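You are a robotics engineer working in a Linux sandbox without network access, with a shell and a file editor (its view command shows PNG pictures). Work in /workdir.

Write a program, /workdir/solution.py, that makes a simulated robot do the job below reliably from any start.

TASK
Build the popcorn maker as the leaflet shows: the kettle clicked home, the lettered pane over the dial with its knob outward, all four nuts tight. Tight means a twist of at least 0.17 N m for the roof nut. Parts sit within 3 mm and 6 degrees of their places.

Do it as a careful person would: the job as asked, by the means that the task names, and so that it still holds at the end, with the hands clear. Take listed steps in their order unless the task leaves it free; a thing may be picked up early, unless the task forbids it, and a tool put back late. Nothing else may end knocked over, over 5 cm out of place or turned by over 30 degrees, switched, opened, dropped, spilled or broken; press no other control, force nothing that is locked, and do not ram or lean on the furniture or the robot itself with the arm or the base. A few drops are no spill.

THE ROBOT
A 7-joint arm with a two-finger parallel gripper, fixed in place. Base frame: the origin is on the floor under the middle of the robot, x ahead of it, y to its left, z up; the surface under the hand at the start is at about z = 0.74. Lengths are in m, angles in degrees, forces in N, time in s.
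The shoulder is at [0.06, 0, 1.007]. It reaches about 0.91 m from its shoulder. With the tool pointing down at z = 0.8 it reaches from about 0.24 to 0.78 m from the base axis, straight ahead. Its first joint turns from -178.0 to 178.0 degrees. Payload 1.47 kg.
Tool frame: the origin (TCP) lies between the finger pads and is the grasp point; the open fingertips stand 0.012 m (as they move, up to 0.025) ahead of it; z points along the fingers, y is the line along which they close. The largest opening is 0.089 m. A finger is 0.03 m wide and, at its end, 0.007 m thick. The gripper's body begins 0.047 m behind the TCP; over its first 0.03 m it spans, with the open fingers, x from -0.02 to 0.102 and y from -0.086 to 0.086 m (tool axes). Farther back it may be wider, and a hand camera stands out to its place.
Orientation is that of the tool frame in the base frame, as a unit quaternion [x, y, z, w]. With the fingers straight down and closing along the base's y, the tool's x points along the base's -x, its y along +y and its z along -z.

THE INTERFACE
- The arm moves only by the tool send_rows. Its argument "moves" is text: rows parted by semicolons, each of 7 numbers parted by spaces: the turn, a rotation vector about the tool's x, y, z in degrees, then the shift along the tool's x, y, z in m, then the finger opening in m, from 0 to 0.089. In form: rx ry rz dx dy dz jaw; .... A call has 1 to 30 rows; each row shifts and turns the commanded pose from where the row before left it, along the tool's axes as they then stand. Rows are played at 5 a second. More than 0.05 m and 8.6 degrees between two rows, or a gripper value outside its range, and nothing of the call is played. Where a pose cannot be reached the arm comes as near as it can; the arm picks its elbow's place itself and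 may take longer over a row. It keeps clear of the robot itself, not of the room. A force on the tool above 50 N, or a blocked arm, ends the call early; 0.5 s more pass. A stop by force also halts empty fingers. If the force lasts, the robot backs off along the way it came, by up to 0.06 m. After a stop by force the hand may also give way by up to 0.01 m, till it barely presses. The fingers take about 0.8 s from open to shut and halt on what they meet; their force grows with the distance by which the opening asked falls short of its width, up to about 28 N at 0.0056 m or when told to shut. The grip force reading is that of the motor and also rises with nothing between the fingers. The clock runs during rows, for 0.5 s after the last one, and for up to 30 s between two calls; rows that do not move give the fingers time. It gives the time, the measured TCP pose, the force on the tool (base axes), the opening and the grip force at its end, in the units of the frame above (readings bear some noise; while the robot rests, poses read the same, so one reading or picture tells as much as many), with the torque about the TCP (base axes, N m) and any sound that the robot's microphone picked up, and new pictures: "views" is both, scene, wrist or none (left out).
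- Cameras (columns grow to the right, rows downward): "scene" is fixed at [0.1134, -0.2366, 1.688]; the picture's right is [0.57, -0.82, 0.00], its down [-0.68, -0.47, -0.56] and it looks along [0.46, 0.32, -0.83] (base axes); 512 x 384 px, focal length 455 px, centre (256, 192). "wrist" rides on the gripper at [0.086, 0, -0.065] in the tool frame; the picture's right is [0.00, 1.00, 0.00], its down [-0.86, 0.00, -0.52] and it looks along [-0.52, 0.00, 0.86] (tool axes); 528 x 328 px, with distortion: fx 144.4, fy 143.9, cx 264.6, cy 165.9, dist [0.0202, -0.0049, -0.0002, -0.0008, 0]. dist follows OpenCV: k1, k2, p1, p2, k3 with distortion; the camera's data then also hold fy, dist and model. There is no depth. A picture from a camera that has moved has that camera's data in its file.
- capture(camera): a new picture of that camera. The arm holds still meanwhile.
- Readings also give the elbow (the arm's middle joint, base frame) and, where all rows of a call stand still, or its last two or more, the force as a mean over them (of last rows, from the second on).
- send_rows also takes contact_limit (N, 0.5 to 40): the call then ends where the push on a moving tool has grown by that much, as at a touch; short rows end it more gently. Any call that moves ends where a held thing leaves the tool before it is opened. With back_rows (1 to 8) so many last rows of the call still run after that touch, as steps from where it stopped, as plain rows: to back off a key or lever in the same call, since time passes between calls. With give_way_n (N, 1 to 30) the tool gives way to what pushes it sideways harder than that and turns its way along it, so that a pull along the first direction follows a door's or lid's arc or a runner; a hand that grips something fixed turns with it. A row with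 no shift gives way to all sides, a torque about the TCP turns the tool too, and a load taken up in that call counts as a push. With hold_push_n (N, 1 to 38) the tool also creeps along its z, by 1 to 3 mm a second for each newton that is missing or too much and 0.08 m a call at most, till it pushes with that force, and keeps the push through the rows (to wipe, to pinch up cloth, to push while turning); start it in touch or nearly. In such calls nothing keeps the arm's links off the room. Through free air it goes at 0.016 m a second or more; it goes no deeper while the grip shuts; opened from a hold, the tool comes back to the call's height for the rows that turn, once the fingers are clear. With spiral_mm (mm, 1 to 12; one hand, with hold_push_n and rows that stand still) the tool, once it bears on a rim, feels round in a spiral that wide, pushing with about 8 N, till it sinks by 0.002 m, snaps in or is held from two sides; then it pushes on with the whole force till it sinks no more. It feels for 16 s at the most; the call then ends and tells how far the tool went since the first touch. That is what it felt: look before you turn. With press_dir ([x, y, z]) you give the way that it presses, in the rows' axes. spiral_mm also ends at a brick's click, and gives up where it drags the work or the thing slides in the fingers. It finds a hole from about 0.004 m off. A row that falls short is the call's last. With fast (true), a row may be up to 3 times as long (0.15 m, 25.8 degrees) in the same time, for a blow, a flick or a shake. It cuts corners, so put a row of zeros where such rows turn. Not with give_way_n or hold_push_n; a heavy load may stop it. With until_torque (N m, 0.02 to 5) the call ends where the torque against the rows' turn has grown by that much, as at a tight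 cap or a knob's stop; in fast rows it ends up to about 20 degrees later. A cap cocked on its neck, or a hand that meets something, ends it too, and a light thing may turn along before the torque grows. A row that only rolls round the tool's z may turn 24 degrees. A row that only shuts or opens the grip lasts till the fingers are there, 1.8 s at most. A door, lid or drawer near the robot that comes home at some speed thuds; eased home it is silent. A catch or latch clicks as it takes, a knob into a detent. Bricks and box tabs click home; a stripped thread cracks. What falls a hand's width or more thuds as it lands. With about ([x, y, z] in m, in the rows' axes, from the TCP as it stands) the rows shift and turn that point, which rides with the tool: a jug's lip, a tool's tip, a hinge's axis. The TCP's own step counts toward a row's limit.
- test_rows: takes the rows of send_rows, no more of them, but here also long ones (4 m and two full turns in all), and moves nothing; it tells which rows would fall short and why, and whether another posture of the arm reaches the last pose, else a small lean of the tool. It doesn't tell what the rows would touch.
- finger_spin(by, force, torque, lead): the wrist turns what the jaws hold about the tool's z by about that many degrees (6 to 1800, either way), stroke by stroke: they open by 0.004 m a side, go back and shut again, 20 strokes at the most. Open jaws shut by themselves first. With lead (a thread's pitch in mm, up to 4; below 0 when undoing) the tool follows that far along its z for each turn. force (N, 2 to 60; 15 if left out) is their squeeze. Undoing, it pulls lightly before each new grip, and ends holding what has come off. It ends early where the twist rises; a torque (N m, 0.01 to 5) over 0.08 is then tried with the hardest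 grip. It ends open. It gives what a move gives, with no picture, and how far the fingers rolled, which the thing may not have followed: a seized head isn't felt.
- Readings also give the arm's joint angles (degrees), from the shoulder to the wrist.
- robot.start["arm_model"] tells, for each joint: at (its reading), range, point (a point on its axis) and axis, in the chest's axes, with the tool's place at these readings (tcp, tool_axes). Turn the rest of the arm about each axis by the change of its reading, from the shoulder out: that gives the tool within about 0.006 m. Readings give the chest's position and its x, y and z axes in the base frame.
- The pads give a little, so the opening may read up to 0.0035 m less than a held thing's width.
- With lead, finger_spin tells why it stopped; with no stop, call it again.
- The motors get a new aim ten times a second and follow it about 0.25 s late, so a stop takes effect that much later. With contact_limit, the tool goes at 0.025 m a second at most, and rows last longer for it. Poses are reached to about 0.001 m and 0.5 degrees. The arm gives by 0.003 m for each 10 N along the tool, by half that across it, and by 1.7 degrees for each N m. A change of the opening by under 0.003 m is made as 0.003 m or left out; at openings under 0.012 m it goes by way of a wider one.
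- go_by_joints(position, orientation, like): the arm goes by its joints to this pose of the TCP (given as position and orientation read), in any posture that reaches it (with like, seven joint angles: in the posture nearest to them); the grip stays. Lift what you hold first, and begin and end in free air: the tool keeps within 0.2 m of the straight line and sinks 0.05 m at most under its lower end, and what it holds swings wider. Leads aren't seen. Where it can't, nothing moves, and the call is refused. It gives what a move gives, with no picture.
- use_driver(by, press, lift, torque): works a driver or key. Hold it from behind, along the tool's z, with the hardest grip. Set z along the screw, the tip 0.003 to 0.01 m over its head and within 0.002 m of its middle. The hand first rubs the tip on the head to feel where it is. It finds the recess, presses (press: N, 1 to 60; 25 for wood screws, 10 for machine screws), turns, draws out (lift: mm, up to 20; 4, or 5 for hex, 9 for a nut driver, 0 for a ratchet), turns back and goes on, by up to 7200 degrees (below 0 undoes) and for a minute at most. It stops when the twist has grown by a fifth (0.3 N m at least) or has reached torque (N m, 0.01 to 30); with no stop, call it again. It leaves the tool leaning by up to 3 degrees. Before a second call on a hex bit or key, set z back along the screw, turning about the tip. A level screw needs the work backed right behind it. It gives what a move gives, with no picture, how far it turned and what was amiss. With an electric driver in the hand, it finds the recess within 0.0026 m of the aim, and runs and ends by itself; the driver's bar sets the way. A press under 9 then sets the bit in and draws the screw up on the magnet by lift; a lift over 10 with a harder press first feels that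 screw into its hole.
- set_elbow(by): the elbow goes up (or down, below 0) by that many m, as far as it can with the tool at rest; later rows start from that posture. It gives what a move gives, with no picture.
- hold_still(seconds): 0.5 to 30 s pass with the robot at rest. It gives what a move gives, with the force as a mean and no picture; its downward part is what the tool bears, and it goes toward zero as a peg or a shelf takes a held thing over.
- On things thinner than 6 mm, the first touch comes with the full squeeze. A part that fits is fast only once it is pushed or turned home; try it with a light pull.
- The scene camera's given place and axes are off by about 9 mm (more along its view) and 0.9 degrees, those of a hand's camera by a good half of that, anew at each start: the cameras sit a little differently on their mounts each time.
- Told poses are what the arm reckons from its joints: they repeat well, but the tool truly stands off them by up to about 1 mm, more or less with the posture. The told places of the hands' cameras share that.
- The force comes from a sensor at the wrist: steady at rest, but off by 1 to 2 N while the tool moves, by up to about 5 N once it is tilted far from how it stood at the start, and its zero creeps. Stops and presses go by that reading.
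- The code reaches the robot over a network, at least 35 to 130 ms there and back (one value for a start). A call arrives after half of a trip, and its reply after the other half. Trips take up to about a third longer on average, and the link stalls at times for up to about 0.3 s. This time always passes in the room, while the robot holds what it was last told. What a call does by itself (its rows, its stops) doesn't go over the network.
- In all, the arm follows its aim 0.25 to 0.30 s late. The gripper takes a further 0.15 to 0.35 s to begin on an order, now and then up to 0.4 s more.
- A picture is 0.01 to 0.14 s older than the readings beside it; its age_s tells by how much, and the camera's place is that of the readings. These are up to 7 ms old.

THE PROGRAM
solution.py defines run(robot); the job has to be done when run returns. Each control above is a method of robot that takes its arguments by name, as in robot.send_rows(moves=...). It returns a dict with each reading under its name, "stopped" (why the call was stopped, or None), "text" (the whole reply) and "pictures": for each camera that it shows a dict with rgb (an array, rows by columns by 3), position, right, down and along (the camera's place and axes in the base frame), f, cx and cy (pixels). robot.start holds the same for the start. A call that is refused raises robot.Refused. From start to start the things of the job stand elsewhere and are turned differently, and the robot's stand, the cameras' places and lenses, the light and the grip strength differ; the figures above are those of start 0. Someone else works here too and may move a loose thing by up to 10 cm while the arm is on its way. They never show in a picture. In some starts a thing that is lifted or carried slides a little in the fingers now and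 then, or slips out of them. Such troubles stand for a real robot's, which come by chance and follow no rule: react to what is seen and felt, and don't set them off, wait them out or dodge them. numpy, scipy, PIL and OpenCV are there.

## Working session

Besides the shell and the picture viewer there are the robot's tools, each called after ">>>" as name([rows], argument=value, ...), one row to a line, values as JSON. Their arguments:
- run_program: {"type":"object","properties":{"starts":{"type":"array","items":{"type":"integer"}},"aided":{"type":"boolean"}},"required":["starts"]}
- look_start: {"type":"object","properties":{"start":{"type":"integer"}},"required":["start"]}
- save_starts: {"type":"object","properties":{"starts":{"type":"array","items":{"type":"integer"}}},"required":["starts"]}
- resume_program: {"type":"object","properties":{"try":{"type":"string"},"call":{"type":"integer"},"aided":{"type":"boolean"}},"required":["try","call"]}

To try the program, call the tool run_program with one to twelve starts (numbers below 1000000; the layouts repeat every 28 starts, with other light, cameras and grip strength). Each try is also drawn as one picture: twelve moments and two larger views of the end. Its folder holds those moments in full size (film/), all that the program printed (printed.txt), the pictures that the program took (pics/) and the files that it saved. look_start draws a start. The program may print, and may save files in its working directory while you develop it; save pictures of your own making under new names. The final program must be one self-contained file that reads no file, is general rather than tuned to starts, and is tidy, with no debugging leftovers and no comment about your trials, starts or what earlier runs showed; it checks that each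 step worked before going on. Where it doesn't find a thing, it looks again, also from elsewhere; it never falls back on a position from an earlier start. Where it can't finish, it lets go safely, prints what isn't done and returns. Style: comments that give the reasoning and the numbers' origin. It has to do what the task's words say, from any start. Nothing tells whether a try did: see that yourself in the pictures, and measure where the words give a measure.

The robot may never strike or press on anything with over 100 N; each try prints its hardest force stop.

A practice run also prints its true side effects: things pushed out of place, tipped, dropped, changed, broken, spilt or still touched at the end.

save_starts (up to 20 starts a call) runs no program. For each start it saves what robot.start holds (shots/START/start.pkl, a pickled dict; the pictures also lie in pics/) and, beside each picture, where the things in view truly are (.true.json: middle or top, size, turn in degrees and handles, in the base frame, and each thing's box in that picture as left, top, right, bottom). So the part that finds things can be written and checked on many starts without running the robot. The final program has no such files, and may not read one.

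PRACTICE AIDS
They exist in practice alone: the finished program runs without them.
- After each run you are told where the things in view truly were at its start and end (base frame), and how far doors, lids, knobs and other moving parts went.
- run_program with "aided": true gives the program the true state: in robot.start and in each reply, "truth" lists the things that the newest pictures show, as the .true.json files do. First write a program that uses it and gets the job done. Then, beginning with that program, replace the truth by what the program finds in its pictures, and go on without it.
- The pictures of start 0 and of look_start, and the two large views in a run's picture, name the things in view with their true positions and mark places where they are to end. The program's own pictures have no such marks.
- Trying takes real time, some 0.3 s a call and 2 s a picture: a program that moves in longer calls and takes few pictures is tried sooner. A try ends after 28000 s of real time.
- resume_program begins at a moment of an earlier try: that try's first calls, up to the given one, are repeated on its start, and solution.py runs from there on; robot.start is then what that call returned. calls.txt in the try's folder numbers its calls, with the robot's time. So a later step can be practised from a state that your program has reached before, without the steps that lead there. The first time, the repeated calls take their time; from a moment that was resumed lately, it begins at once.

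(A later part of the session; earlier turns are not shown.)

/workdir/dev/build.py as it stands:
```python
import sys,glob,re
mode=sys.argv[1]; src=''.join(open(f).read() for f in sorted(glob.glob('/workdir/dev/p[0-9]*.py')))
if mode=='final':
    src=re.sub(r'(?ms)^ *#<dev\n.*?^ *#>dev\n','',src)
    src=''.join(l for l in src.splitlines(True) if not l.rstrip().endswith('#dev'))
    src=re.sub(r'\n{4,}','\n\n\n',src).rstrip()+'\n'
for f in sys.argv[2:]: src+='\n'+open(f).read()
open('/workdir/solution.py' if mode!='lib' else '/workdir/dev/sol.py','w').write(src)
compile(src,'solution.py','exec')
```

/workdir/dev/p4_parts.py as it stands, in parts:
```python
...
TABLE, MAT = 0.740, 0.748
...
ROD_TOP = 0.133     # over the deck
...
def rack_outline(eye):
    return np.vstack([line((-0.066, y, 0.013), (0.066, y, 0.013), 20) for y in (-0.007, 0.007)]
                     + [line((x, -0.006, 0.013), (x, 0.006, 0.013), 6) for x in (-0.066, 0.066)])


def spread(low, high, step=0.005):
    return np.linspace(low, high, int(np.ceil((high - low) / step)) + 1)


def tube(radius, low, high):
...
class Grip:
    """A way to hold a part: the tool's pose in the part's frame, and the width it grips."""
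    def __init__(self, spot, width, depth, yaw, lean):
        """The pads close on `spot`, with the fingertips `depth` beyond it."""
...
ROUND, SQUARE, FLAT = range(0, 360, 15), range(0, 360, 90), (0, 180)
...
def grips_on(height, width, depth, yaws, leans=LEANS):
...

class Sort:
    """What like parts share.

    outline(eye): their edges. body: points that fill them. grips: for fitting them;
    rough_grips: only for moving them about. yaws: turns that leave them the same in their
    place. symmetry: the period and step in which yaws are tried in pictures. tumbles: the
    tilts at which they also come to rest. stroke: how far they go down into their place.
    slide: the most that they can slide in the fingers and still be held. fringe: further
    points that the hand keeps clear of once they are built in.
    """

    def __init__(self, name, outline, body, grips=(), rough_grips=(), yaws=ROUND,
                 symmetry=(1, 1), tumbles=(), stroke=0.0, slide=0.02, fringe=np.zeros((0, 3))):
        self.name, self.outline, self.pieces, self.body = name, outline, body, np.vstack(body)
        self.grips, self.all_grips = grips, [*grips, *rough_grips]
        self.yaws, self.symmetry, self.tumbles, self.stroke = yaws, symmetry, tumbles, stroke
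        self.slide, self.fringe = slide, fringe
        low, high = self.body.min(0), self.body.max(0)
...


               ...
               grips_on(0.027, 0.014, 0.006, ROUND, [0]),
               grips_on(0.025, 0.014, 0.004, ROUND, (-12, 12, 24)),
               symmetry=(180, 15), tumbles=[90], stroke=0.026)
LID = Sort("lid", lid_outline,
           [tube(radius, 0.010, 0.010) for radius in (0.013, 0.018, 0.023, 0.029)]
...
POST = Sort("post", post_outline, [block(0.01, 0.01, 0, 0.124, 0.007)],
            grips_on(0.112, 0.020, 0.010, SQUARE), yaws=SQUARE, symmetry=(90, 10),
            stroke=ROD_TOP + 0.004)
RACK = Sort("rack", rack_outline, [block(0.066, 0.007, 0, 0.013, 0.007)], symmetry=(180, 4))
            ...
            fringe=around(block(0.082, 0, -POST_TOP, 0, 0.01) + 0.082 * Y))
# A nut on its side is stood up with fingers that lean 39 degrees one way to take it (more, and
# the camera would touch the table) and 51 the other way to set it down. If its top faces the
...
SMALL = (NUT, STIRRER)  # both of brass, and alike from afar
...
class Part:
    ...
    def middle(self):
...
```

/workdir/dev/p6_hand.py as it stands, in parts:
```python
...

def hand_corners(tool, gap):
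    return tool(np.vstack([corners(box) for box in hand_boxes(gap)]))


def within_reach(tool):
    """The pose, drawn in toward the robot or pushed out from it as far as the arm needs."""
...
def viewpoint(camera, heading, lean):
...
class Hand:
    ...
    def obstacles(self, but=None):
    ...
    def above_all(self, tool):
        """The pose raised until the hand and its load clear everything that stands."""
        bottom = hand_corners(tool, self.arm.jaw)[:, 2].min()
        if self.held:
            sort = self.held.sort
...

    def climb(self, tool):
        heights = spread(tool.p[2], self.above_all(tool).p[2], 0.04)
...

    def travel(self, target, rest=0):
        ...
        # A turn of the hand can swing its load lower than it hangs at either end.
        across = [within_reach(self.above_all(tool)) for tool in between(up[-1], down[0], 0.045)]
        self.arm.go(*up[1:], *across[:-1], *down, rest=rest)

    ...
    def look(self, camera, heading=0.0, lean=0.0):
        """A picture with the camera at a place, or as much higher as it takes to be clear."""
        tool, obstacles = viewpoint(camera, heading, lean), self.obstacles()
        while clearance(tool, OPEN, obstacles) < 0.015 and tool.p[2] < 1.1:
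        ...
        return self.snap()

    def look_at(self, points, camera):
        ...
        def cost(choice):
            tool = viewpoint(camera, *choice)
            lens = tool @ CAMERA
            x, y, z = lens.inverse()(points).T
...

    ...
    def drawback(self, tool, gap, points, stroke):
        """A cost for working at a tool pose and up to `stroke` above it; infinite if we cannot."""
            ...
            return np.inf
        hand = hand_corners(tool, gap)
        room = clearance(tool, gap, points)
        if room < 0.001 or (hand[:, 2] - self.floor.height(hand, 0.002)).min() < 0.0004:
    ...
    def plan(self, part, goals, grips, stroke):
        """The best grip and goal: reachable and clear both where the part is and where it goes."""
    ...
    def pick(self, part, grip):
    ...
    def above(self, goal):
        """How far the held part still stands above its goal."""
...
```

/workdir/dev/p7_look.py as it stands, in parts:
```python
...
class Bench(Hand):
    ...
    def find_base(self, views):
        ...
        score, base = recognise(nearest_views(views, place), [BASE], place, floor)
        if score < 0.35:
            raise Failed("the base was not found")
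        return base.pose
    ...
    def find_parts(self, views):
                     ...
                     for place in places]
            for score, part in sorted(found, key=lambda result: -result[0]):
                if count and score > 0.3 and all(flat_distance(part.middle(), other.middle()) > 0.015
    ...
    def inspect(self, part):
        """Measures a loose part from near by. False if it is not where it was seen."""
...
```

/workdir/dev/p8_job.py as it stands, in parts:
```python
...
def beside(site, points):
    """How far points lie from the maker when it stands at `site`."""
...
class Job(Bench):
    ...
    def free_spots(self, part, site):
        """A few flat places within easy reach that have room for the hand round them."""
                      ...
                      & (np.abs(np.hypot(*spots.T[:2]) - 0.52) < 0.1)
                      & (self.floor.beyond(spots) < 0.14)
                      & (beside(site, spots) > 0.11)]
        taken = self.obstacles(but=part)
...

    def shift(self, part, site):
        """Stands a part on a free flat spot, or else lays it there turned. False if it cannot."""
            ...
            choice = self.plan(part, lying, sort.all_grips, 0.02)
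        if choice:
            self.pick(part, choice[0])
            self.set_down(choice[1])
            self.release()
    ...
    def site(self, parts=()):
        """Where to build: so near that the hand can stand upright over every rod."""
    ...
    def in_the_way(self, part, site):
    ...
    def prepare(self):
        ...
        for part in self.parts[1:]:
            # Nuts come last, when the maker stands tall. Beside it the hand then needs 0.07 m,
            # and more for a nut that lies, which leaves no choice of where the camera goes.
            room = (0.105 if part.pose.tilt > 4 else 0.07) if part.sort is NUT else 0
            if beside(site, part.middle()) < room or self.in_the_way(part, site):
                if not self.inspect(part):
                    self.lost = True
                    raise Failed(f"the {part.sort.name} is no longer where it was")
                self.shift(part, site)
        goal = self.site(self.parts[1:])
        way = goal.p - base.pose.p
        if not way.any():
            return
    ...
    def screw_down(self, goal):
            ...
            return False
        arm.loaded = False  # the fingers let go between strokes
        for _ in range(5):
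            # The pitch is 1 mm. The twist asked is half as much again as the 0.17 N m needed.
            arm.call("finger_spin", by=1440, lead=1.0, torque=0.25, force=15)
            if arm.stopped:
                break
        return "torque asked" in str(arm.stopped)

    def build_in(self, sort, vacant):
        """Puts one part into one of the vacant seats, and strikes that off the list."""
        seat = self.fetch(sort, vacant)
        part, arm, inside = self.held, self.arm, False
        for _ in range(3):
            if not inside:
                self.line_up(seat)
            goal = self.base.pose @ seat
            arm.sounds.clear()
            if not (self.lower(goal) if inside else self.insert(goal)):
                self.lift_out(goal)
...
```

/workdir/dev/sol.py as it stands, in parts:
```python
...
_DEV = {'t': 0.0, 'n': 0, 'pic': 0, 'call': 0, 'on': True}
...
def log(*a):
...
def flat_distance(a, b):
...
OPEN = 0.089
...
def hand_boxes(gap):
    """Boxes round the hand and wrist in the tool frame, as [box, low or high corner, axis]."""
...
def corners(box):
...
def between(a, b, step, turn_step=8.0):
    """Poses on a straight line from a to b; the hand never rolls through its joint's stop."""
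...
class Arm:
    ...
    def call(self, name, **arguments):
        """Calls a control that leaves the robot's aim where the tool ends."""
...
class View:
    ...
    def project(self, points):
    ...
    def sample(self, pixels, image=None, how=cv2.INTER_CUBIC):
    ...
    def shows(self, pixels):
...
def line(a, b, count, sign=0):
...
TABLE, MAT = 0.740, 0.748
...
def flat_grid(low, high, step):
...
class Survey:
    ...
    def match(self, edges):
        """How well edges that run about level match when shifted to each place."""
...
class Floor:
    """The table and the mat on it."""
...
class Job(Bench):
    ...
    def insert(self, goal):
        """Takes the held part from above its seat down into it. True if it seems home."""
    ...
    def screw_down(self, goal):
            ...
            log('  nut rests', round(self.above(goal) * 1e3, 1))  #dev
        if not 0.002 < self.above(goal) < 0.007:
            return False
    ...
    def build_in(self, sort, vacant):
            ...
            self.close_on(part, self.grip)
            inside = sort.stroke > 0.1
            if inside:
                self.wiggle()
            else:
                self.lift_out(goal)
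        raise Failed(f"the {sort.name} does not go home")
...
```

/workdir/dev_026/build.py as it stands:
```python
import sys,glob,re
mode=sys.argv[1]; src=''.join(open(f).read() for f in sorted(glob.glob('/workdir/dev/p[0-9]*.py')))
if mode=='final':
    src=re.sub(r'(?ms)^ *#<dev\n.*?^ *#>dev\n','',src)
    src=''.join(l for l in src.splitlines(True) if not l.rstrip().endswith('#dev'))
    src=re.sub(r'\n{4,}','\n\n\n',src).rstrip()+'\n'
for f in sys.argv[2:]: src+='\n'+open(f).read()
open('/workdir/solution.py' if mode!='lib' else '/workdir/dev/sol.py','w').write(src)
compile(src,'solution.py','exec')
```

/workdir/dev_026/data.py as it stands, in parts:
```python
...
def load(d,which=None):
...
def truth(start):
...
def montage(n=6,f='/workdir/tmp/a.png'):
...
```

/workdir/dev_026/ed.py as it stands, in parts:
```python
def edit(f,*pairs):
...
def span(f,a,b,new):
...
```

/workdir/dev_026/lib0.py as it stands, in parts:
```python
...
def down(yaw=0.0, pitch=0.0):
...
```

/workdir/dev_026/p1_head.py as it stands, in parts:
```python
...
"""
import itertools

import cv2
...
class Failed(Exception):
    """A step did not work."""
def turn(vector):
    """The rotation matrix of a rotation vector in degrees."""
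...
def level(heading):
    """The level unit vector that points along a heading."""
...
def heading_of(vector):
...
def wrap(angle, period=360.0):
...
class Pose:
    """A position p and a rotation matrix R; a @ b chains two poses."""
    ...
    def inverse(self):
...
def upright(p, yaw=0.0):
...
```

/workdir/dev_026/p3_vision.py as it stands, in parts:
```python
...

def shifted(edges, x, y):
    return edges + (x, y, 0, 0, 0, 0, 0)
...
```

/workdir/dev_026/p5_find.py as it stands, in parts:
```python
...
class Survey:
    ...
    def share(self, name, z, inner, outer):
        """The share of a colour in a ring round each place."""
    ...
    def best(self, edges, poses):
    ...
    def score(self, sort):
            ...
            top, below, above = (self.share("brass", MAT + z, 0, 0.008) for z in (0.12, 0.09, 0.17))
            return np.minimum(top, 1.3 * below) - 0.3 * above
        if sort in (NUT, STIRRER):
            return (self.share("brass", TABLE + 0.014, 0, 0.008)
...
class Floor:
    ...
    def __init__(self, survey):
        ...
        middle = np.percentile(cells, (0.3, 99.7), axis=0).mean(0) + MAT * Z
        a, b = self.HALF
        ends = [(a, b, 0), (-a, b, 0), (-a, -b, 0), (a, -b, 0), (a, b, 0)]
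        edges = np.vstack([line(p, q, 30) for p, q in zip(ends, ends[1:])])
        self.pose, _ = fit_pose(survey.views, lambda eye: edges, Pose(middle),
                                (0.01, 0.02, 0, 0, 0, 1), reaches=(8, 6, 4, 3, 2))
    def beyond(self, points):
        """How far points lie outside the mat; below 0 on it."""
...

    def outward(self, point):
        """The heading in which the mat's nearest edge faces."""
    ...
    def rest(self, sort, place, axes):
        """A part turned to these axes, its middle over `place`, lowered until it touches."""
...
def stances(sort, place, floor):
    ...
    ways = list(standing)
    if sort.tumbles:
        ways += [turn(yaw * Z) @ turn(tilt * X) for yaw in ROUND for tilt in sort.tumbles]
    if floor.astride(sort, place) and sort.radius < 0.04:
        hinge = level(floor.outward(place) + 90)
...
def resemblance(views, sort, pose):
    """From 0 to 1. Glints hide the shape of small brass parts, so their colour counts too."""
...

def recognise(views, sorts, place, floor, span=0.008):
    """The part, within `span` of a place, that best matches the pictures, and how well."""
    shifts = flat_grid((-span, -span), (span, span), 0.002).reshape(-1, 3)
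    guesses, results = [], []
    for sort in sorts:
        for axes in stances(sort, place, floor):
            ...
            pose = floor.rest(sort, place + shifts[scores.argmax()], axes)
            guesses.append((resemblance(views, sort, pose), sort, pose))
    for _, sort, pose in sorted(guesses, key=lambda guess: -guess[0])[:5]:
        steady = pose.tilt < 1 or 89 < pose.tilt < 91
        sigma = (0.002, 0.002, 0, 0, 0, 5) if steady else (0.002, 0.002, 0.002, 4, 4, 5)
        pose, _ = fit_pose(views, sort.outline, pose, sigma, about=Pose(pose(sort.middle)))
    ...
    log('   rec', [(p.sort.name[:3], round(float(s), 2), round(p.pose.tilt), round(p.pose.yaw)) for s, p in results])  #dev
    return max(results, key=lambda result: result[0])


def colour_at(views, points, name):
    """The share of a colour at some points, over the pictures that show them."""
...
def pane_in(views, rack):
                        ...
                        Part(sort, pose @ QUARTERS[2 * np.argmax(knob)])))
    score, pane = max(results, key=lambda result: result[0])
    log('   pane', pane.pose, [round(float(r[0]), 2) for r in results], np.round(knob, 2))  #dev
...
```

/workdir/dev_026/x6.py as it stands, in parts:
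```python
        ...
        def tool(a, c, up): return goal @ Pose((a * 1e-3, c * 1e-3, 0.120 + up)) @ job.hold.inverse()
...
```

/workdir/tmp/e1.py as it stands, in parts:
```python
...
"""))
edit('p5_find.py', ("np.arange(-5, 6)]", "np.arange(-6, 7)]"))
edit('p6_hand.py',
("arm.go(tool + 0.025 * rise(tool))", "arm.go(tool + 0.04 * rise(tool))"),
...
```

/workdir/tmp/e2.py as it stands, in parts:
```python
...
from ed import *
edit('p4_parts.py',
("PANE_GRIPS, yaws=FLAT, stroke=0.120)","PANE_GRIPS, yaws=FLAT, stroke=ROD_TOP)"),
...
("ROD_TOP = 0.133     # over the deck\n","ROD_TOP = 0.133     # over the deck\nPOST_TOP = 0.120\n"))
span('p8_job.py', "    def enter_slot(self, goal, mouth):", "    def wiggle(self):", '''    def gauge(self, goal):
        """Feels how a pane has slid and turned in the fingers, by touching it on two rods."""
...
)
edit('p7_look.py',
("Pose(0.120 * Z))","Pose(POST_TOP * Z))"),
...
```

View /workdir/tmp/a.png

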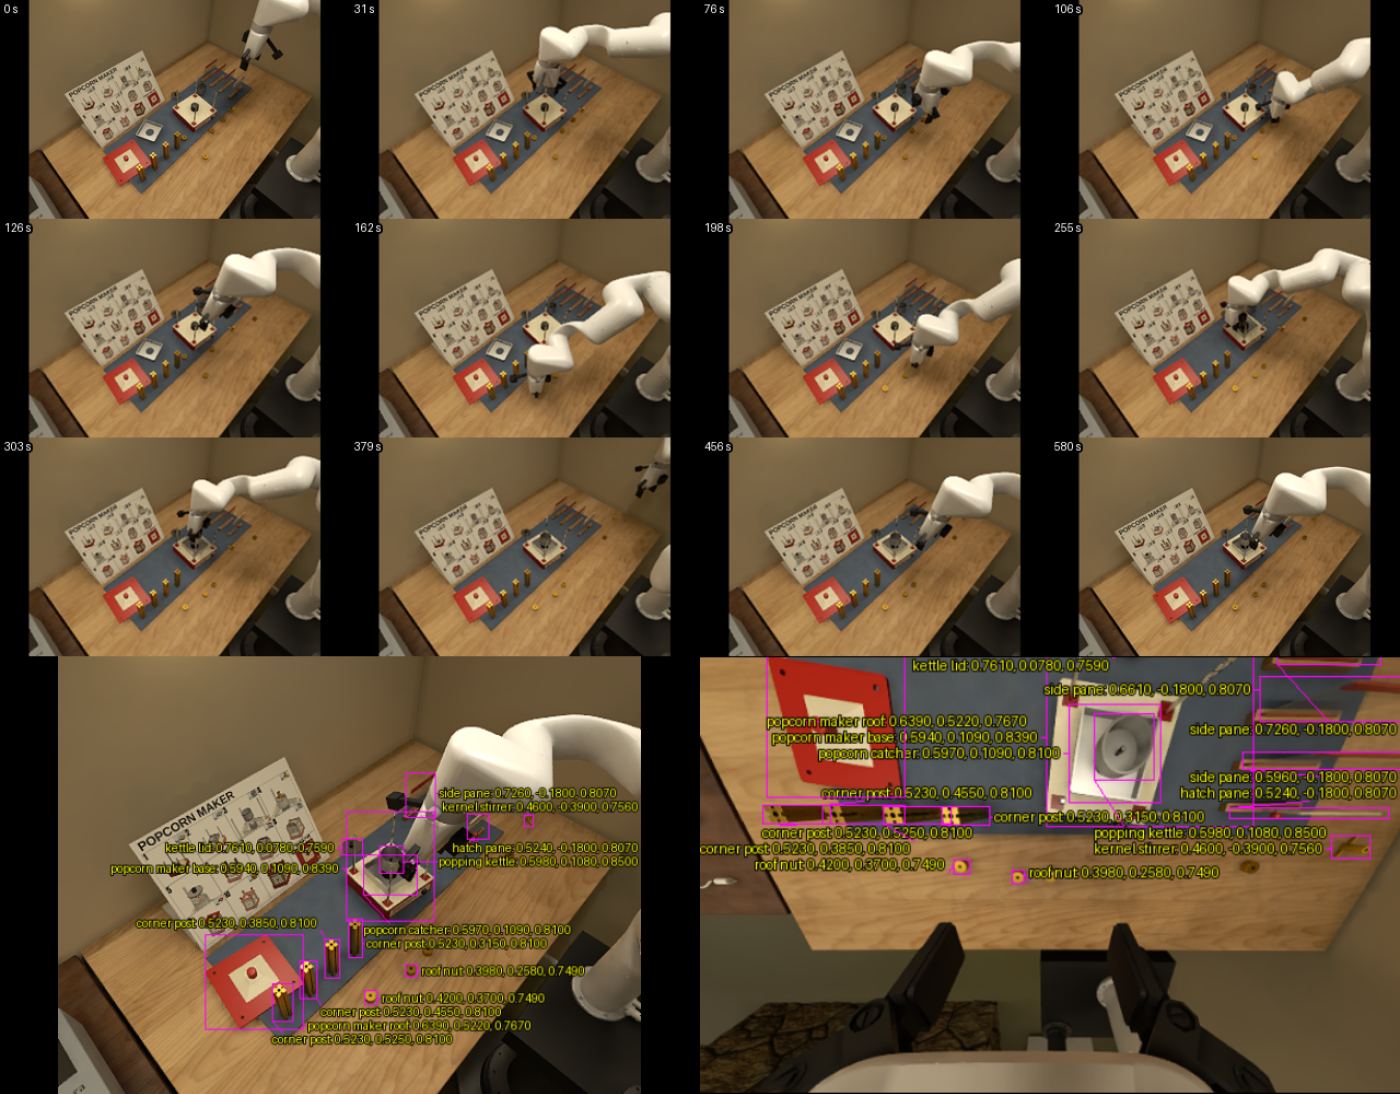

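```bash
cd /workdir && python3 dev/build.py lib && cat > tmp/t1.py <<'E'
import sys; sys.path.insert(0,'/workdir/dev')
from data import *
ims=[]
for st in (147,159,146,160,157,151):
    V=load(f'027_start{st}',range(1,9)); T=truth(st); post=[t for t in T if 'post' in t['name']]; m=np.array((post[0]['centre'][0]+.0995,np.mean([t['centre'][1] for t in post])-.28))
    F=flat_grid((m[0]-.5,m[1]-.85),(m[0]+.5,m[1]+.85),.0025)+TABLE*Z
    tot=0;c=1e-6
    for v in V:
        px=v.project(F); w=v.shows(px)/(1+(flat_distance(F,v.camera.p)/.35)**2)**4; tot=tot+v.sample(px)*w[...,None]; c=c+w
    im=np.ascontiguousarray((tot/c[...,None])[::-1,::-1,::-1].clip(0,255).astype(np.uint8))
    for y in (-.6,.6): cv2.line(im,(int((.85-y)/.0025),0),(int((.85-y)/.0025),400),(0,255,0),1)
    cv2.putText(im,f'{st} {m.round(3)}',(5,15),0,.5,(255,255,255),1); ims.append(im)
from sol import _DEV; _DEV['ims']=ims; montage(2)
E
python3 tmp/t1.py
```

```text
(no output)
```

View /workdir/tmp/a.png

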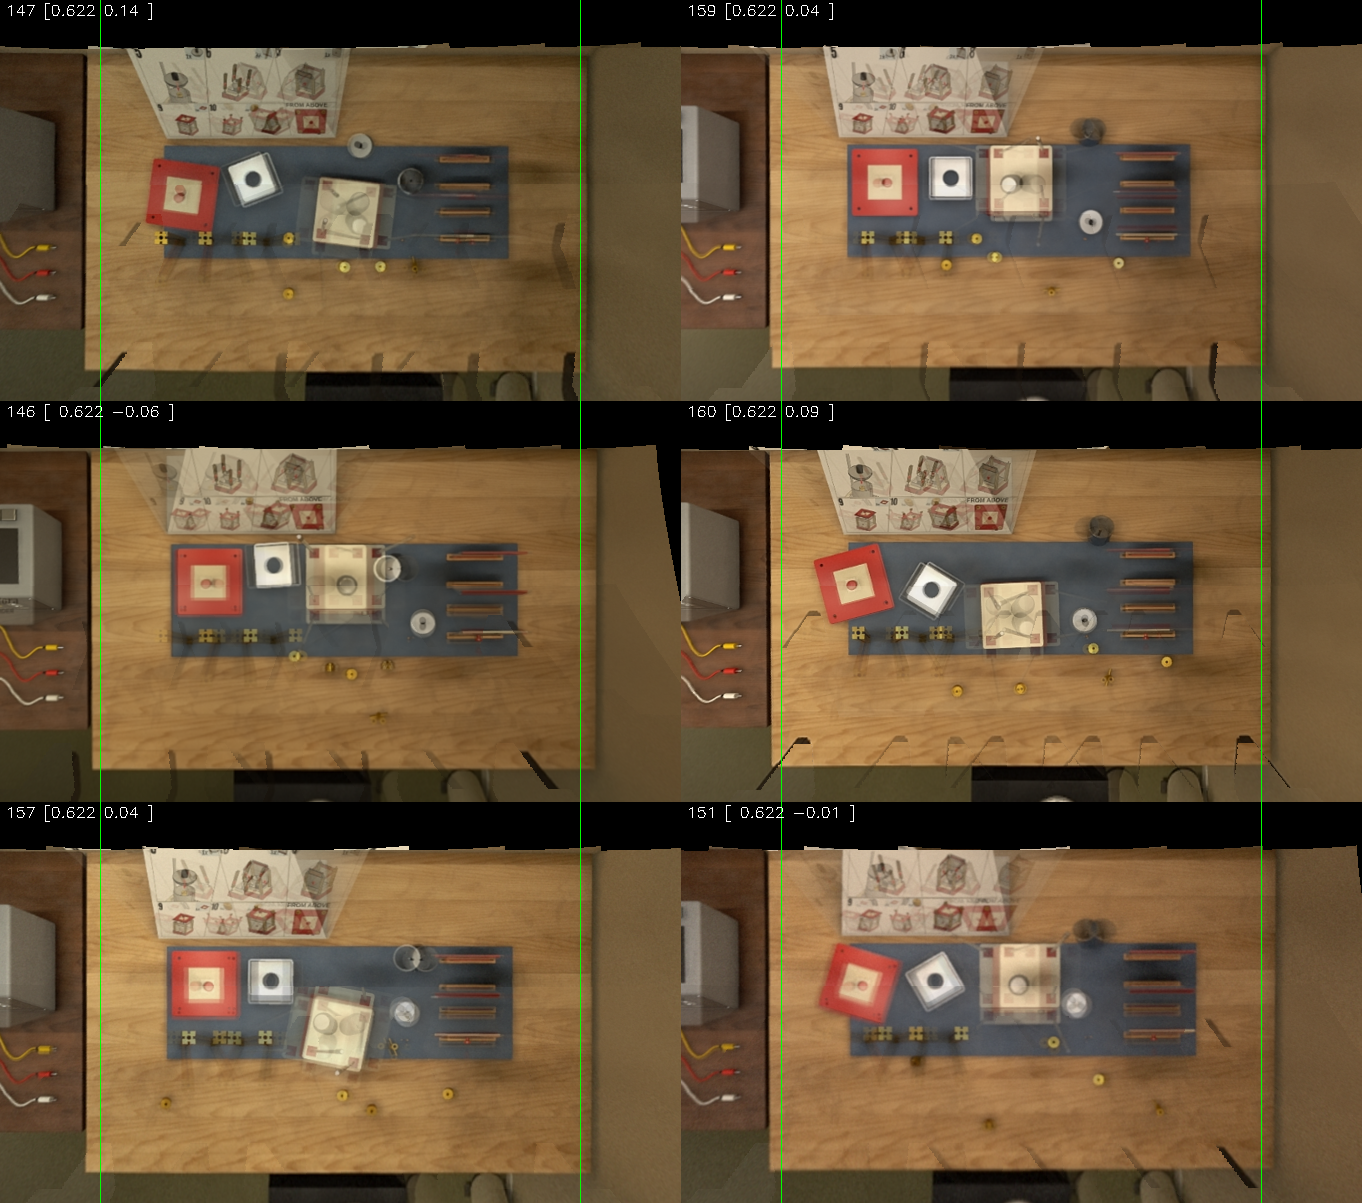

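```bash
cd /workdir && grep -n "MISHAP\|inspect nut\|plan nut\|inspect [a-z]* .*\] *$" runs/027_start153/log.txt | grep -A3 -B2 "slipped" | cut -c1-200; grep -B6 "slipped" runs/027_start153/log.txt | grep "rows\|grip 0\|held" | cut -c1-170; echo; grep -B8 -A6 "MISHAP" runs/027_start157/log.txt runs/027_start161/log.txt | grep -v "rec \|settle" | cut -d/ -f3- | cut -c9-220; grep -h "rec \[('bas" runs/02[567]*/log.txt | awk '{print $6}' | tr '\n' ' '
```

```text
114:[110s c55 p22] inspect catcher <0.6527 0.2043 0.7480 yaw 15.2 tilt 0.0> 0.9700 [-0.3 -0.   0. ]
131:[159s c87 p28] inspect kettle <0.7278 -0.1126 0.7480 yaw 0.0 tilt 0.0> 0.6800 [-0.4 -0.5  0. ]
137:[175s c96 p30] MISHAP a part slipped out of the fingers
140:[192s c106 p33] inspect kettle <0.7272 -0.1133 0.7480 yaw 0.0 tilt 0.0> 0.7000 [-1.  -0.4  0. ]
158:[241s c139 p39] inspect stirrer <0.5271 -0.0957 0.7480 yaw 106.0 tilt 0.0> 0.6500 [-0.2 -0.2  0. ]
175:[290s c171 p45] inspect lid <0.6178 -0.1246 0.7480 yaw 0.0 tilt 0.0> 0.9200 [-0.5 -0.5  0. ]
--
368:[897s c525 p99] inspect nut <0.4684 0.2205 0.7524 yaw -95.7 tilt 90.0> 0.6900 [ 2.8 -0.2  3.4]
369:[897s c525 p99] plan nut <0.4684 0.2205 0.7524 yaw -95.7 tilt 90.0> 6.2700 (<0.4395 0.2234 0.7705 yaw 174.3 tilt 141.0>, <0.5026 0.3148 0.7770 yaw -15.0 tilt 129.0>)
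374:[923s c537 p101] MISHAP a part slipped out of the fingers
377:[942s c547 p104] inspect nut <0.4584 0.2203 0.7458 yaw 105.0 tilt 41.4> 0.0200 [ 5.2 -0.3  0.1]
416:[993s c573 p115] inspect nut <0.4013 0.2918 0.7400 yaw -0.0 tilt 0.0> 0.8200 [-0.5 -0.2  0. ]
417:[993s c573 p115] plan nut <0.4013 0.2918 0.7400 yaw -0.0 tilt 0.0> 0.4500 (<0.4013 0.2918 0.7739 yaw 45.0 tilt 180.0>, <0.6926 -0.0261 0.9568 yaw 0.1 tilt 180.0>)
[172s c93 p29]   grip 0 -> 0.0552 27.2000 [-0.1 -0.1 -0.2]
[175s c96 p30]   rows 13 {} off [  82.8 -142.2   98.3] <0.7100 -0.1038 1.0039 yaw -14.6 tilt 179.9> gap 0.0000 F [-0.1  0.1 -0.4] | stopped in row 6: the held thing left 
[916s c534 p100]   grip 0 -> 0.0240 28.3000 [-0.4 -0.7 -0.7]
[923s c537 p101]   rows 30 {} off [ -7.  -10.4   1.5] <0.4920 0.3011 1.0170 yaw 24.9 tilt 131.2> gap 0.0000 F [-0.5 -0.5 -0.7] | stopped in row 28: the held thing left th

[189s c83 p34] inspect catcher <0.6032 0.2192 0.7480 yaw 89.5 tilt 0.0> 0.9600 [-0.6 -0.3  0. ]
[189s c83 p34] plan catcher <0.6032 0.2192 0.7480 yaw 89.5 tilt 0.0> 0.8600 (<0.6519 0.2338 0.7805 yaw 89.5 tilt 180.0>, <0.5600 -0.0011 0.8305 yaw -10.7 tilt 180.0>)
[198s c86 p35]   pregrasp catcher 0.9300 [ 0.2 -0.1  0. ]
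[206s c92 p35]   grip 0 -> 0.0027 23.7000 [-0.4 -0.3 -0.7]
[213s c96 p37]   held catcher like 0.0500 0.6400 SLID d [ 0.8 -0.2 -4.3] 5.4000 TRUE [ 0.2  0.1 -3.1] tilt 4 vs 0
[213s c96 p37]   base <0.5540 0.0494 0.7980 yaw -100.7 tilt 0.0> q 0.8500 [-0.3 -0.   0. ] 0.0300
[213s c96 p37] MISHAP the catcher has slid too far in the fingers
[219s c98 p38]   held catcher like 0.6600 0.7000  d [-0.9  0.1  1.1] -2.0000 TRUE [-1.1  0.1  1.1] tilt 4 vs 5
[223s c100 p39]   held catcher like 0.7900 0.8400  d [-0.6  0.1  1.4] -1.8000 TRUE [-0.2  0.1  1.1] tilt 2 vs 0
[226s c102 p39]   rows 9 {'contact_limit': 3} off [ 0.5 -0.1  9.8] <0.3910 -0.1806 0.7762 yaw -29.9 tilt 174.6> gap 0.0027 F [-0.2 -0.2 -0.4] | stopped in row 8: the force on the tool changed by as much as was as
[227s c103 p39]   grip 0.0090 -> 0.0080 0.0000 [-0.2 -0.2 -0.5]
[230s c105 p39]   grip 0.0160 -> 0.0160 0.0000 [ 0.   0.  -0.9]

[251s c144 p37]   touch 0.8000
[252s c145 p37] === done 3 lid
[264s c152 p40] inspect lid <0.6041 -0.2215 0.7480 yaw 0.0 tilt 0.0> 0.8900 [ 0.4 -1.7  0. ]
[264s c152 p40] plan lid <0.6041 -0.2215 0.7480 yaw 0.0 tilt 0.0> 1.0200 (<0.6041 -0.2215 0.7855 yaw -15.0 tilt 180.0>, <0.6275 -0.0543 0.9053 yaw 14.8 tilt 180.0>)
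[270s c154 p41]   pregrasp lid 0.8700 [0.9 0.4 0. ]
[276s c158 p41]   grip 0 -> 0.0000 23.1000 [-0.2 -0.2  0.6]
[276s c158 p41] MISHAP the fingers missed the lid
[278s c159 p41]   grip 0.0080 -> 0.0082 0.0000 [-0.3 -0.3  0.5]
[293s c168 p44] inspect lid <0.5958 -0.2139 0.7480 yaw -0.0 tilt 0.0> 0.0400 [-9.2  7.2  0. ]
[298s c171 p44] go_by_joints {'position': [0.46, 0.2, 1.04], 'orientation': [0.9961946980917454, 0.0, 0.08715574274765815, 0.0], 'like': [26.56505117707799, -10.0, 0.0, 120.0, 0.0, 63.22466038200762, 30.610956003
[316s c187 p52]    cand roof [0.6668 0.2753] 0.5800
[316s c187 p52]    cand roof [0.6668 0.2353] 0.1200
0.58, 0.52, 0.62, 0.85, 0.84, 0.86, 0.81, 0.59, 0.52, 0.81, 0.58, 0.74, 0.58, 0.4, 0.4, 0.56, 0.4, 0.43, 0.51, 0.89, 0.7, 0.63, 0.42, 0.79, 0.63, 0.3, 0.33, 0.33, 0.31, 0.32, 0.65, 0.74, 0.47, 0.91, 
```

```bash
cd /workdir && python3 - <<'E'
import sys; sys.path.insert(0,'dev')
from ed import *
edit('p1_head.py',("import itertools\n","import functools\nimport itertools\n"))
edit('p4_parts.py',
("""    rough_grips: only for moving them about. yaws:""","""    rough_grips: only for moving them about; righting: for standing up one that lies. yaws:"""),
("""    def __init__(self, name, outline, body, grips=(), rough_grips=(), yaws=ROUND,
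""","""    def __init__(self, name, outline, body, grips=(), rough_grips=(), righting=(), yaws=ROUND,
"""),
("self.grips, self.all_grips = grips, [*grips, *rough_grips]","self.grips, self.righting = grips, righting\n        self.all_grips = [*grips, *rough_grips, *righting]"),
("""class Sort:""",'''def grips_across(height, width, depth):
    """Grips for turning round a part that lies with its x axis level."""
    return (grips_on(height, width, depth, (90, 270), (-90, 90))
            + grips_on(height, width, depth - 0.004, (90, 270), (-115, -65, 65, 115)))


def righting_grip(y, z, width):
    """Fingers that lean 39 degrees to take a lying part, and 51 the other way to set it down.

    At more than 39 degrees the camera would touch the table.
    """
    return [Grip((0, y, z), width, 0, 270, 51)]


class Sort:'''),
("""               grips_on(0.025, 0.014, 0.004, ROUND, (-12, 12, 24)),
""","""               grips_on(0.025, 0.014, 0.004, ROUND, (-12, 12, 24))
               + grips_across(0.022, 0.014, 0.005), righting_grip(0.0042, 0.017, 0.014),
"""),
("""            grips_on(0.112, 0.020, 0.010, SQUARE), yaws=SQUARE, symmetry=(90, 10),
            stroke=ROD_TOP + 0.004)""","""            grips_on(0.112, 0.020, 0.010, SQUARE), grips_across(0.062, 0.020, 0.007),
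            righting_grip(0.002, 0.098, 0.020),
            yaws=SQUARE, symmetry=(90, 10), tumbles=[90], stroke=ROD_TOP + 0.004)"""),
)
span('p4_parts.py',"# A nut on its side is stood up","SMALL =",'''# A nut on its head is first tipped by 75 degrees; from there it falls onto its side.
TIPPING_GRIP = Grip(0.0102 * Z, 0.025, 0, 270, 155)
NUT = Sort("nut", nut_outline, [tube(0.0125, 0.004, 0.018), tube(0.0065, 0, 0.004)],
           grips_on(0.012, 0.025, 0.006, ROUND, [0]) + grips_on(0.012, 0.025, 0.003, ROUND, [0]),
           grips_on(0.012, 0.025, 0.003, ROUND, (-20, 20))
           + grips_on(0.014, 0.025, 0.004, ROUND, (-35, 35))
           + grips_across(0.011, 0.025, 0.008) + [TIPPING_GRIP],
           righting_grip(-0.0013, 0.0133, 0.025), tumbles=(38, 90, 180), stroke=0.008)

''')
edit('p5_find.py',
("""            return np.minimum(top, 1.3 * below) - 0.3 * above
""","""            lying = self.best(rectangle(0.062, 0.010, 0.016, 12, 6), yaws(MAT, 180, 6))
            return np.maximum(np.minimum(top, 1.3 * below) - 0.3 * above,
                              lying * self.share("brass", MAT + 0.016, 0, 0.008))
"""),
("""        a, b = self.HALF
        ends = [(a, b, 0), (-a, b, 0), (-a, -b, 0), (a, -b, 0), (a, b, 0)]
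        edges = np.vstack([line(p, q, 30) for p, q in zip(ends, ends[1:])])
""","""        edges = rectangle(*self.HALF, 0, 30, 30)
"""),
("""    def outward(self, point):""",'''    def leeway(self, points):
        """The shift that keeps points in from the table's ends, where a wall may stand."""
        ys = self.pose.inverse()(points)[:, 1]
        limit = self.HALF[1] + 0.18  # the table is 0.2 m longer than the mat at each end
        return (min(0, limit - ys.max()) + max(0, -limit - ys.min())) * Y

    def outward(self, point):'''),
("""    if sort.tumbles:
        ways += [turn(yaw * Z) @ turn(tilt * X) for yaw in ROUND for tilt in sort.tumbles]
""","""    for tilt in sort.tumbles:
        yaws = range(0, 180, 4) if sort is POST else ROUND if tilt < 180 else [0]
        ways += [turn(yaw * Z) @ turn(tilt * X) for yaw in yaws]
"""),
("""    guesses, results = [], []
""","""    guesses, results = {}, []
"""),
("""            guesses.append((resemblance(views, sort, pose), sort, pose))
    for _, sort, pose in sorted(guesses, key=lambda guess: -guess[0])[:5]:
        steady = pose.tilt < 1 or 89 < pose.tilt < 91
""","""            guesses.setdefault((sort, round(pose.tilt)), []).append(
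                (resemblance(views, sort, pose), sort, pose))
    # Refine the best few, but no more than two of a kind, so that each stance gets its chance.
    guesses = [guess for kind in guesses.values() for guess in sorted(kind, key=by_score)[:2]]
    for _, sort, pose in sorted(guesses, key=by_score)[:6]:
        steady = abs(wrap(pose.tilt, 90)) < 1
"""),
("    return max(results, key=lambda result: result[0])\n\n\ndef colour_at","    return min(results, key=by_score)\n\n\ndef colour_at"),
("    score, pane = max(results, key=lambda result: result[0])","    score, pane = min(results, key=by_score)"),
("def recognise(",'''def by_score(result):
    """Sorts tuples that begin with a score, best first."""
    return -result[0]


def recognise('''),
)
edit('p3_vision.py',("def shifted(",'''def rectangle(a, b, z, count_a, count_b):
    return np.vstack([line((-a, y, z), (a, y, z), count_a) for y in (-b, b)]
                     + [line((x, -b, z), (x, b, z), count_b) for x in (-a, a)])


def shifted('''))
span('p4_parts.py',"    return np.vstack([line((-0.066, y","\n\n\ndef spread","    return rectangle(0.066, 0.007, 0.013, 20, 6)")
edit('p6_hand.py',
("""def hand_corners(tool, gap):
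    return tool(np.vstack([corners(box) for box in hand_boxes(gap)]))
""","""@functools.lru_cache
def hand_points(gap):
    return np.vstack([corners(box) for box in hand_boxes(gap)])


def outskirts(tool):
    \"\"\"Points as far out to the sides as the open hand and the wrist's joints reach.\"\"\"
    return np.vstack([tool(hand_points(OPEN)), tool(-0.247 * Z) + np.outer((-0.09, 0.09), Y)])
"""),
("bottom = hand_corners(tool, self.arm.jaw)[:, 2].min()","bottom = tool(hand_points(self.arm.jaw))[:, 2].min()"),
("""        hand = hand_corners(tool, gap)
""","""        if self.floor.leeway(outskirts(tool)).any():
            return np.inf
        hand = tool(hand_points(gap))
"""),
("""    def climb(self, tool):""",'''    def kept_in(self, tool):
        return tool + self.floor.leeway(outskirts(tool)) if self.floor else tool

    def climb(self, tool):'''),
("        across = [within_reach(self.above_all(tool)) for tool in between(up[-1], down[0], 0.045)]",
 "        across = [within_reach(self.kept_in(self.above_all(tool)))\n                  for tool in between(up[-1], down[0], 0.045)]"),
("tool, obstacles = viewpoint(camera, heading, lean), self.obstacles()","tool, obstacles = self.kept_in(viewpoint(camera, heading, lean)), self.obstacles()"),
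("            tool = viewpoint(camera, *choice)\n","            tool = self.kept_in(viewpoint(camera, *choice))\n"),
)
edit('p7_look.py',("        if score < 0.35:\n            raise Failed(\"the base was","        if score < 0.15:  # before its calibration the camera may be off by some pixels\n            raise Failed(\"the base was"),
("sorted(found, key=lambda result: -result[0])","sorted(found, key=by_score)"))
span('p8_job.py','    def shift(self','        if choice:\n            self.pick(part, choice[0])\n            self.set_down','''    def lying_goals(self, part, spots):
        """Ways to lay a part on its side so that it can then be stood up."""
        sort, others, goals = part.sort, self.obstacles(but=part), []
        ways = itertools.product(spots, (-120, -90, 90, 120), sort.righting)
        for spot, way, grip in ways:
            axes = turn((heading_of(spot) + way + 90) * Z)
            pose = self.floor.rest(sort, spot, axes @ turn(90 * X))
            if (flat_distance(others, spot).min() > sort.height / 2 + 0.015
                    and self.drawback(pose @ grip.tool, grip.width + 0.016, others, 0.05) < 4):
                goals.append(pose if part.pose.tilt < 150
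                             else self.floor.rest(sort, spot, axes @ turn(105 * X)))
        return goals

    def shift(self, part, site):
        """Stands a part on a free flat spot, or else lays it there turned. False if it cannot."""
        sort, spots = part.sort, self.free_spots(part, site)
        if part.pose.tilt > 150:  # it is round, so we are free to choose its yaw
            others = self.obstacles(but=part)
            part.pose = min((part.pose @ upright((0, 0, 0), yaw) for yaw in ROUND),
                            key=lambda pose: self.drawback(pose @ TIPPING_GRIP.tool, 0.041, others, 0.05))
        standing = [self.floor.rest(sort, spot, turn(yaw * Z)) for spot in spots for yaw in ROUND]
        choice = self.plan(part, standing, sort.all_grips, 0.02)
        if choice is None and sort is POST and part.pose.tilt > 30:  # its two ends are alike
            part.pose = part.pose @ Pose(sort.height * Z, turn(180 * X))
            choice = self.plan(part, standing, sort.all_grips, 0.02)
        if choice is None and part.pose.tilt > 30:
            choice = self.plan(part, self.lying_goals(part, spots), sort.all_grips, 0.02)
''')
edit('p8_job.py',
("                      & (self.floor.beyond(spots) < 0.14)\n","                      & (np.abs(spots[:, 1] - self.floor.pose.p[1]) < self.floor.HALF[1])\n"),
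)
span('p8_job.py','            # Nuts come last','        goal = self.site(self.parts','''            # Nuts come last, when the maker stands tall. Beside it the hand then needs 0.07 m,
            # and more for a nut that lies, which only a close look tells.
            gap = beside(site, part.middle())
            if not (self.in_the_way(part, site) or part.sort in SMALL and gap < 0.105):
                continue
            if not self.inspect(part):
                self.lost = True
                raise Failed(f"the {part.sort.name} is no longer where it was")
            if self.in_the_way(part, site) or part.sort is NUT and (gap < 0.07 or part.pose.tilt > 4):
                self.shift(part, site)
''')
span('p8_job.py','        arm.loaded = False  # the fingers let go between strokes','    def build_in','''        arm.loaded = False  # the fingers let go between strokes
        # It takes about six turns, and a call ends after two and a half. The pitch is 1 mm.
        # The twist asked is half as much again as the 0.17 N m needed.
        for _ in range(5):
            arm.call("finger_spin", by=1440, lead=1.0, torque=0.25, force=15)
            if arm.stopped:
                break
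        if "torque asked" in str(arm.stopped) and self.above(goal) < 0.002:
            return True
        # It has not taken the thread, or has seized on the way: take it off again.
        for _ in range(4):
            arm.call("finger_spin", by=-1440, lead=-1.0, torque=0.5, force=15)
            arm.loaded = 0.001 < arm.gap < self.grip.width + 0.002
            if arm.loaded:
                break
        raise Failed("a nut does not screw down")

''')
E
grep -h -A1 "finger_spin.*torque asked" runs/027_start*/log.txt | grep finger_spin | sed -E 's/.*<[0-9.-]+ [0-9.-]+ ([0-9.]+) .*gap ([0-9.]+).*/\1/' | sort | tr '\n' ' '; grep -h "plan nut" runs/027_start*/log.txt | grep -o "0.95[0-9]* yaw" | sort | uniq -c; grep -h "nut rests" runs/027_start*/log.txt | awk '{printf "%.1f ",$NF}'; grep -h -A3 "finger_spin.*torque asked" runs/027_start15[16]/log.txt | cut -c1-150 | head -8
```

```text
0.9554 0.9556 0.9556 0.9557 0.9559 0.9561 0.9562 0.9562 0.9562 0.9563 0.9564 0.9564 0.9567 0.9568 0.9572 0.9572 0.9573 0.9574 0.9575 0.9578 0.9578 0.9583 0.9583 0.9584 0.9585 0.9585 0.9587 0.9590 0.9590 0.9590 0.9590 0.9593 0.9595 0.9596 0.9598 0.9599 0.9601 0.9602       4 0.9566 yaw
      4 0.9567 yaw
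      9 0.9568 yaw
      4 0.9569 yaw
      7 0.9570 yaw
      4 0.9571 yaw
      4 0.9573 yaw
      4 0.9586 yaw
6.3 6.5 6.0 6.4 7.6 5.9 6.4 6.0 7.4 5.7 5.6 5.9 6.2 6.0 6.1 6.1 2.6 4.4 5.8 7.9 5.9 6.5 7.8 5.8 7.4 6.6 6.3 8.4 6.5 6.2 7.7 5.8 7.7 5.8 7.9 6.2 7.0 6.3 6.3 6.3 6.6 6.6 6.1 4.4 6.1 6.6 4.8 6.8 4.7 8.0 6.3 6.2 5.8 6.2 [1201s c594 p114] finger_spin {'by': 1440, 'lead': 1.0, 'torque': 0.25, 'force': 15} <0.6927 0.0579 0.9564 yaw 30.0 tilt 179.8> gap 0.0376 F [-0.2 -0.
[1202s c595 p114]   grip 0.0310 -> 0.0304 0.1000 [-0.1 -0.8  1.2]
[1206s c598 p114]   grip 0 -> 0.0000 22.8000 [ 0.1 -0.7  1.1]
[1210s c600 p114]   rows 9 {'contact_limit': 2} off [ 0.4 -0.3  4.5] <0.6949 0.0547 0.9652 yaw 30.0 tilt 179.6> gap 0.0000 F [-0.3 -0.7  1.9] | stoppe
--
[1417s c630 p120] finger_spin {'by': 1440, 'lead': 1.0, 'torque': 0.25, 'force': 15} <0.6932 -0.0716 0.9587 yaw 32.3 tilt 179.3> gap 0.0376 F [ 0.4 -0
[1418s c631 p120]   grip 0.0310 -> 0.0304 0.0000 [ 0.4 -0.2  0.6]
[1422s c634 p120]   grip 0 -> 0.0000 22.5000 [ 0.4 -0.5  0.5]
```

```bash
cd /workdir && python3 - <<'E'
import sys; sys.path.insert(0,'dev')
from ed import *
span('p8_job.py','        if "torque asked" in str(arm.stopped) and','    def build_in','''        if "torque asked" not in str(arm.stopped):
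            self.unscrew()
        return True

    def unscrew(self):
        """Takes off a nut that has not taken the thread, or has seized on its way."""
        arm = self.arm
        for _ in range(4):
            arm.loaded = False
            arm.call("finger_spin", by=-1440, lead=-1.0, torque=0.5, force=15)
            # The call ends with the fingers open, unless they hold what has come off.
            arm.loaded = 0.001 < arm.gap < self.grip.width + 0.002
            if arm.loaded:
                break
        raise Failed("a nut does not screw down")

''')
edit('p8_job.py',("if not 0.002 < self.above(goal) < 0.007:","if not 0.002 < self.above(goal) < 0.0073:"),
("""            inside = sort.stroke > 0.1
            if inside:
""","""            inside = sort.stroke > 0.1
            if sort is NUT:
                self.unscrew()
            elif inside:
"""))
E
python3 dev/build.py lib && cat > tmp/t2.py <<'E'
import sys; sys.path.insert(0,'/workdir/dev')
from data import *
import sol,re,time
L=[]; sol.log=lambda *a:L.append(a)
def floor_of(st):
    T=truth(st); post=[t for t in T if 'post' in t['name']]; fl=Floor.__new__(Floor); fl.pose=Pose((post[0]['centre'][0]+.0995,np.mean([t['centre'][1] for t in post])-.28,MAT)); return fl
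if __name__=='__main__':
  for run in sys.argv[1:]:
    st=int(run[9:]); fl=floor_of(st)
    for l in open(f'/workdir/runs/{run}/log.txt'):
        m=re.match(r'\[\d+s c\d+ p(\d+)\] inspect (nut|stirrer) <([\d.-]+) ([\d.-]+) [\d.]+ yaw (\S+) tilt (\S+)> (\S+)',l)
        if not m or float(m[7])<.4: continue
        p=int(m[1]); V=load(run,range(p-2,p+1)); pos=np.array([float(m[3]),float(m[4]),0]); tilt=float(m[6])
        pos=Pose(pos,turn(float(m[5])*Z)@turn(tilt*X))(NUT.middle) if m[2]=='nut' else pos
        t0=time.time(); s,part=recognise(V,SMALL,pos*(1,1,0)+(.001,-.002,0),fl)
        print(st,p,m[2],m[6],'->',sorted(L[-1][1],key=lambda r:-r[1])[:3],f'{time.time()-t0:.1f}s')
E
python3 tmp/t2.py 027_start153 027_start146 027_start151 027_start163 | tr -d "'" | awk '!seen[$1$3$4 int(NR/3)]++' | cut -c1-130
```

```text
153 39 stirrer 0.0 -> [(sti, 0.65, 0, 106), (sti, 0.57, 0, 119), (nut, 0.3, 90, 103)] 1.2s
153 99 nut 90.0 -> [(nut, 0.69, 90, -96), (nut, 0.6, 90, 85), (nut, 0.54, 37, -179)] 1.8s
153 115 nut 0.0 -> [(nut, 0.82, 0, 0), (nut, 0.58, 35, -75), (nut, 0.58, 180, 0)] 1.1s
153 133 nut 0.0 -> [(nut, 0.75, 180, 0), (nut, 0.66, 0, 0), (nut, 0.51, 35, 44)] 1.3s
146 17 nut 0.0 -> [(nut, 0.75, 0, 0), (nut, 0.73, 4, -1), (nut, 0.72, 3, 0)] 1.6s
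146 40 stirrer 0.0 -> [(sti, 0.71, 0, 101), (sti, 0.63, 0, 92), (nut, 0.36, 90, 99)] 1.3s
146 101 nut 0.0 -> [(nut, 0.81, 0, 0), (nut, 0.59, 180, 0), (nut, 0.58, 32, 91)] 1.2s
146 107 nut 90.0 -> [(nut, 0.64, 90, -87), (nut, 0.59, 90, 94), (nut, 0.53, 0, 0)] 1.7s
146 113 nut 90.0 -> [(nut, 0.62, 90, 177), (nut, 0.59, 90, -1), (nut, 0.56, 0, 0)] 1.3s
146 119 nut 0.0 -> [(nut, 0.75, 0, 0), (nut, 0.59, 180, 0), (nut, 0.56, 39, -136)] 1.3s
146 128 nut 0.0 -> [(nut, 0.82, 0, 0), (nut, 0.61, 37, -107), (nut, 0.61, 35, -89)] 1.2s
146 134 nut 90.0 -> [(nut, 0.68, 90, -93), (nut, 0.6, 90, 87), (nut, 0.59, 0, 0)] 1.6s
146 148 nut 90.0 -> [(nut, 0.69, 90, -93), (nut, 0.6, 0, 0), (nut, 0.6, 90, 87)] 1.8s
151 17 nut 0.0 -> [(nut, 0.7, 0, 0), (nut, 0.58, 180, 0), (nut, 0.54, 36, -106)] 1.2s
151 46 stirrer 0.0 -> [(sti, 0.63, 0, 46), (sti, 0.61, 0, 29), (nut, 0.35, 90, 18)] 1.2s
151 105 nut 41.6 -> [(nut, 0.68, 42, -90), (nut, 0.66, 42, -81), (nut, 0.54, 19, 0)] 1.6s
151 111 nut 0.0 -> [(nut, 0.73, 0, 0), (nut, 0.57, 180, 0), (nut, 0.57, 35, 75)] 1.0s
151 129 nut 0.0 -> [(nut, 0.77, 0, 0), (nut, 0.61, 31, -89), (nut, 0.58, 36, 60)] 1.2s
163 17 nut 0.0 -> [(nut, 0.66, 0, 0), (nut, 0.55, 23, 91), (nut, 0.51, 33, 30)] 1.2s
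163 40 stirrer 0.0 -> [(sti, 0.62, 0, 161), (sti, 0.57, 0, 151), (nut, 0.28, 90, 164)] 1.2s
163 110 nut 90.0 -> [(nut, 0.57, 90, -45), (nut, 0.54, 90, 137), (nut, 0.54, 0, 0)] 1.3s
163 122 nut 0.0 -> [(nut, 0.71, 0, 0), (nut, 0.58, 35, -58), (nut, 0.58, 33, 61)] 1.2s
163 128 nut 0.0 -> [(nut, 0.77, 0, 0), (nut, 0.56, 34, -89), (nut, 0.56, 180, 0)] 1.2s
```

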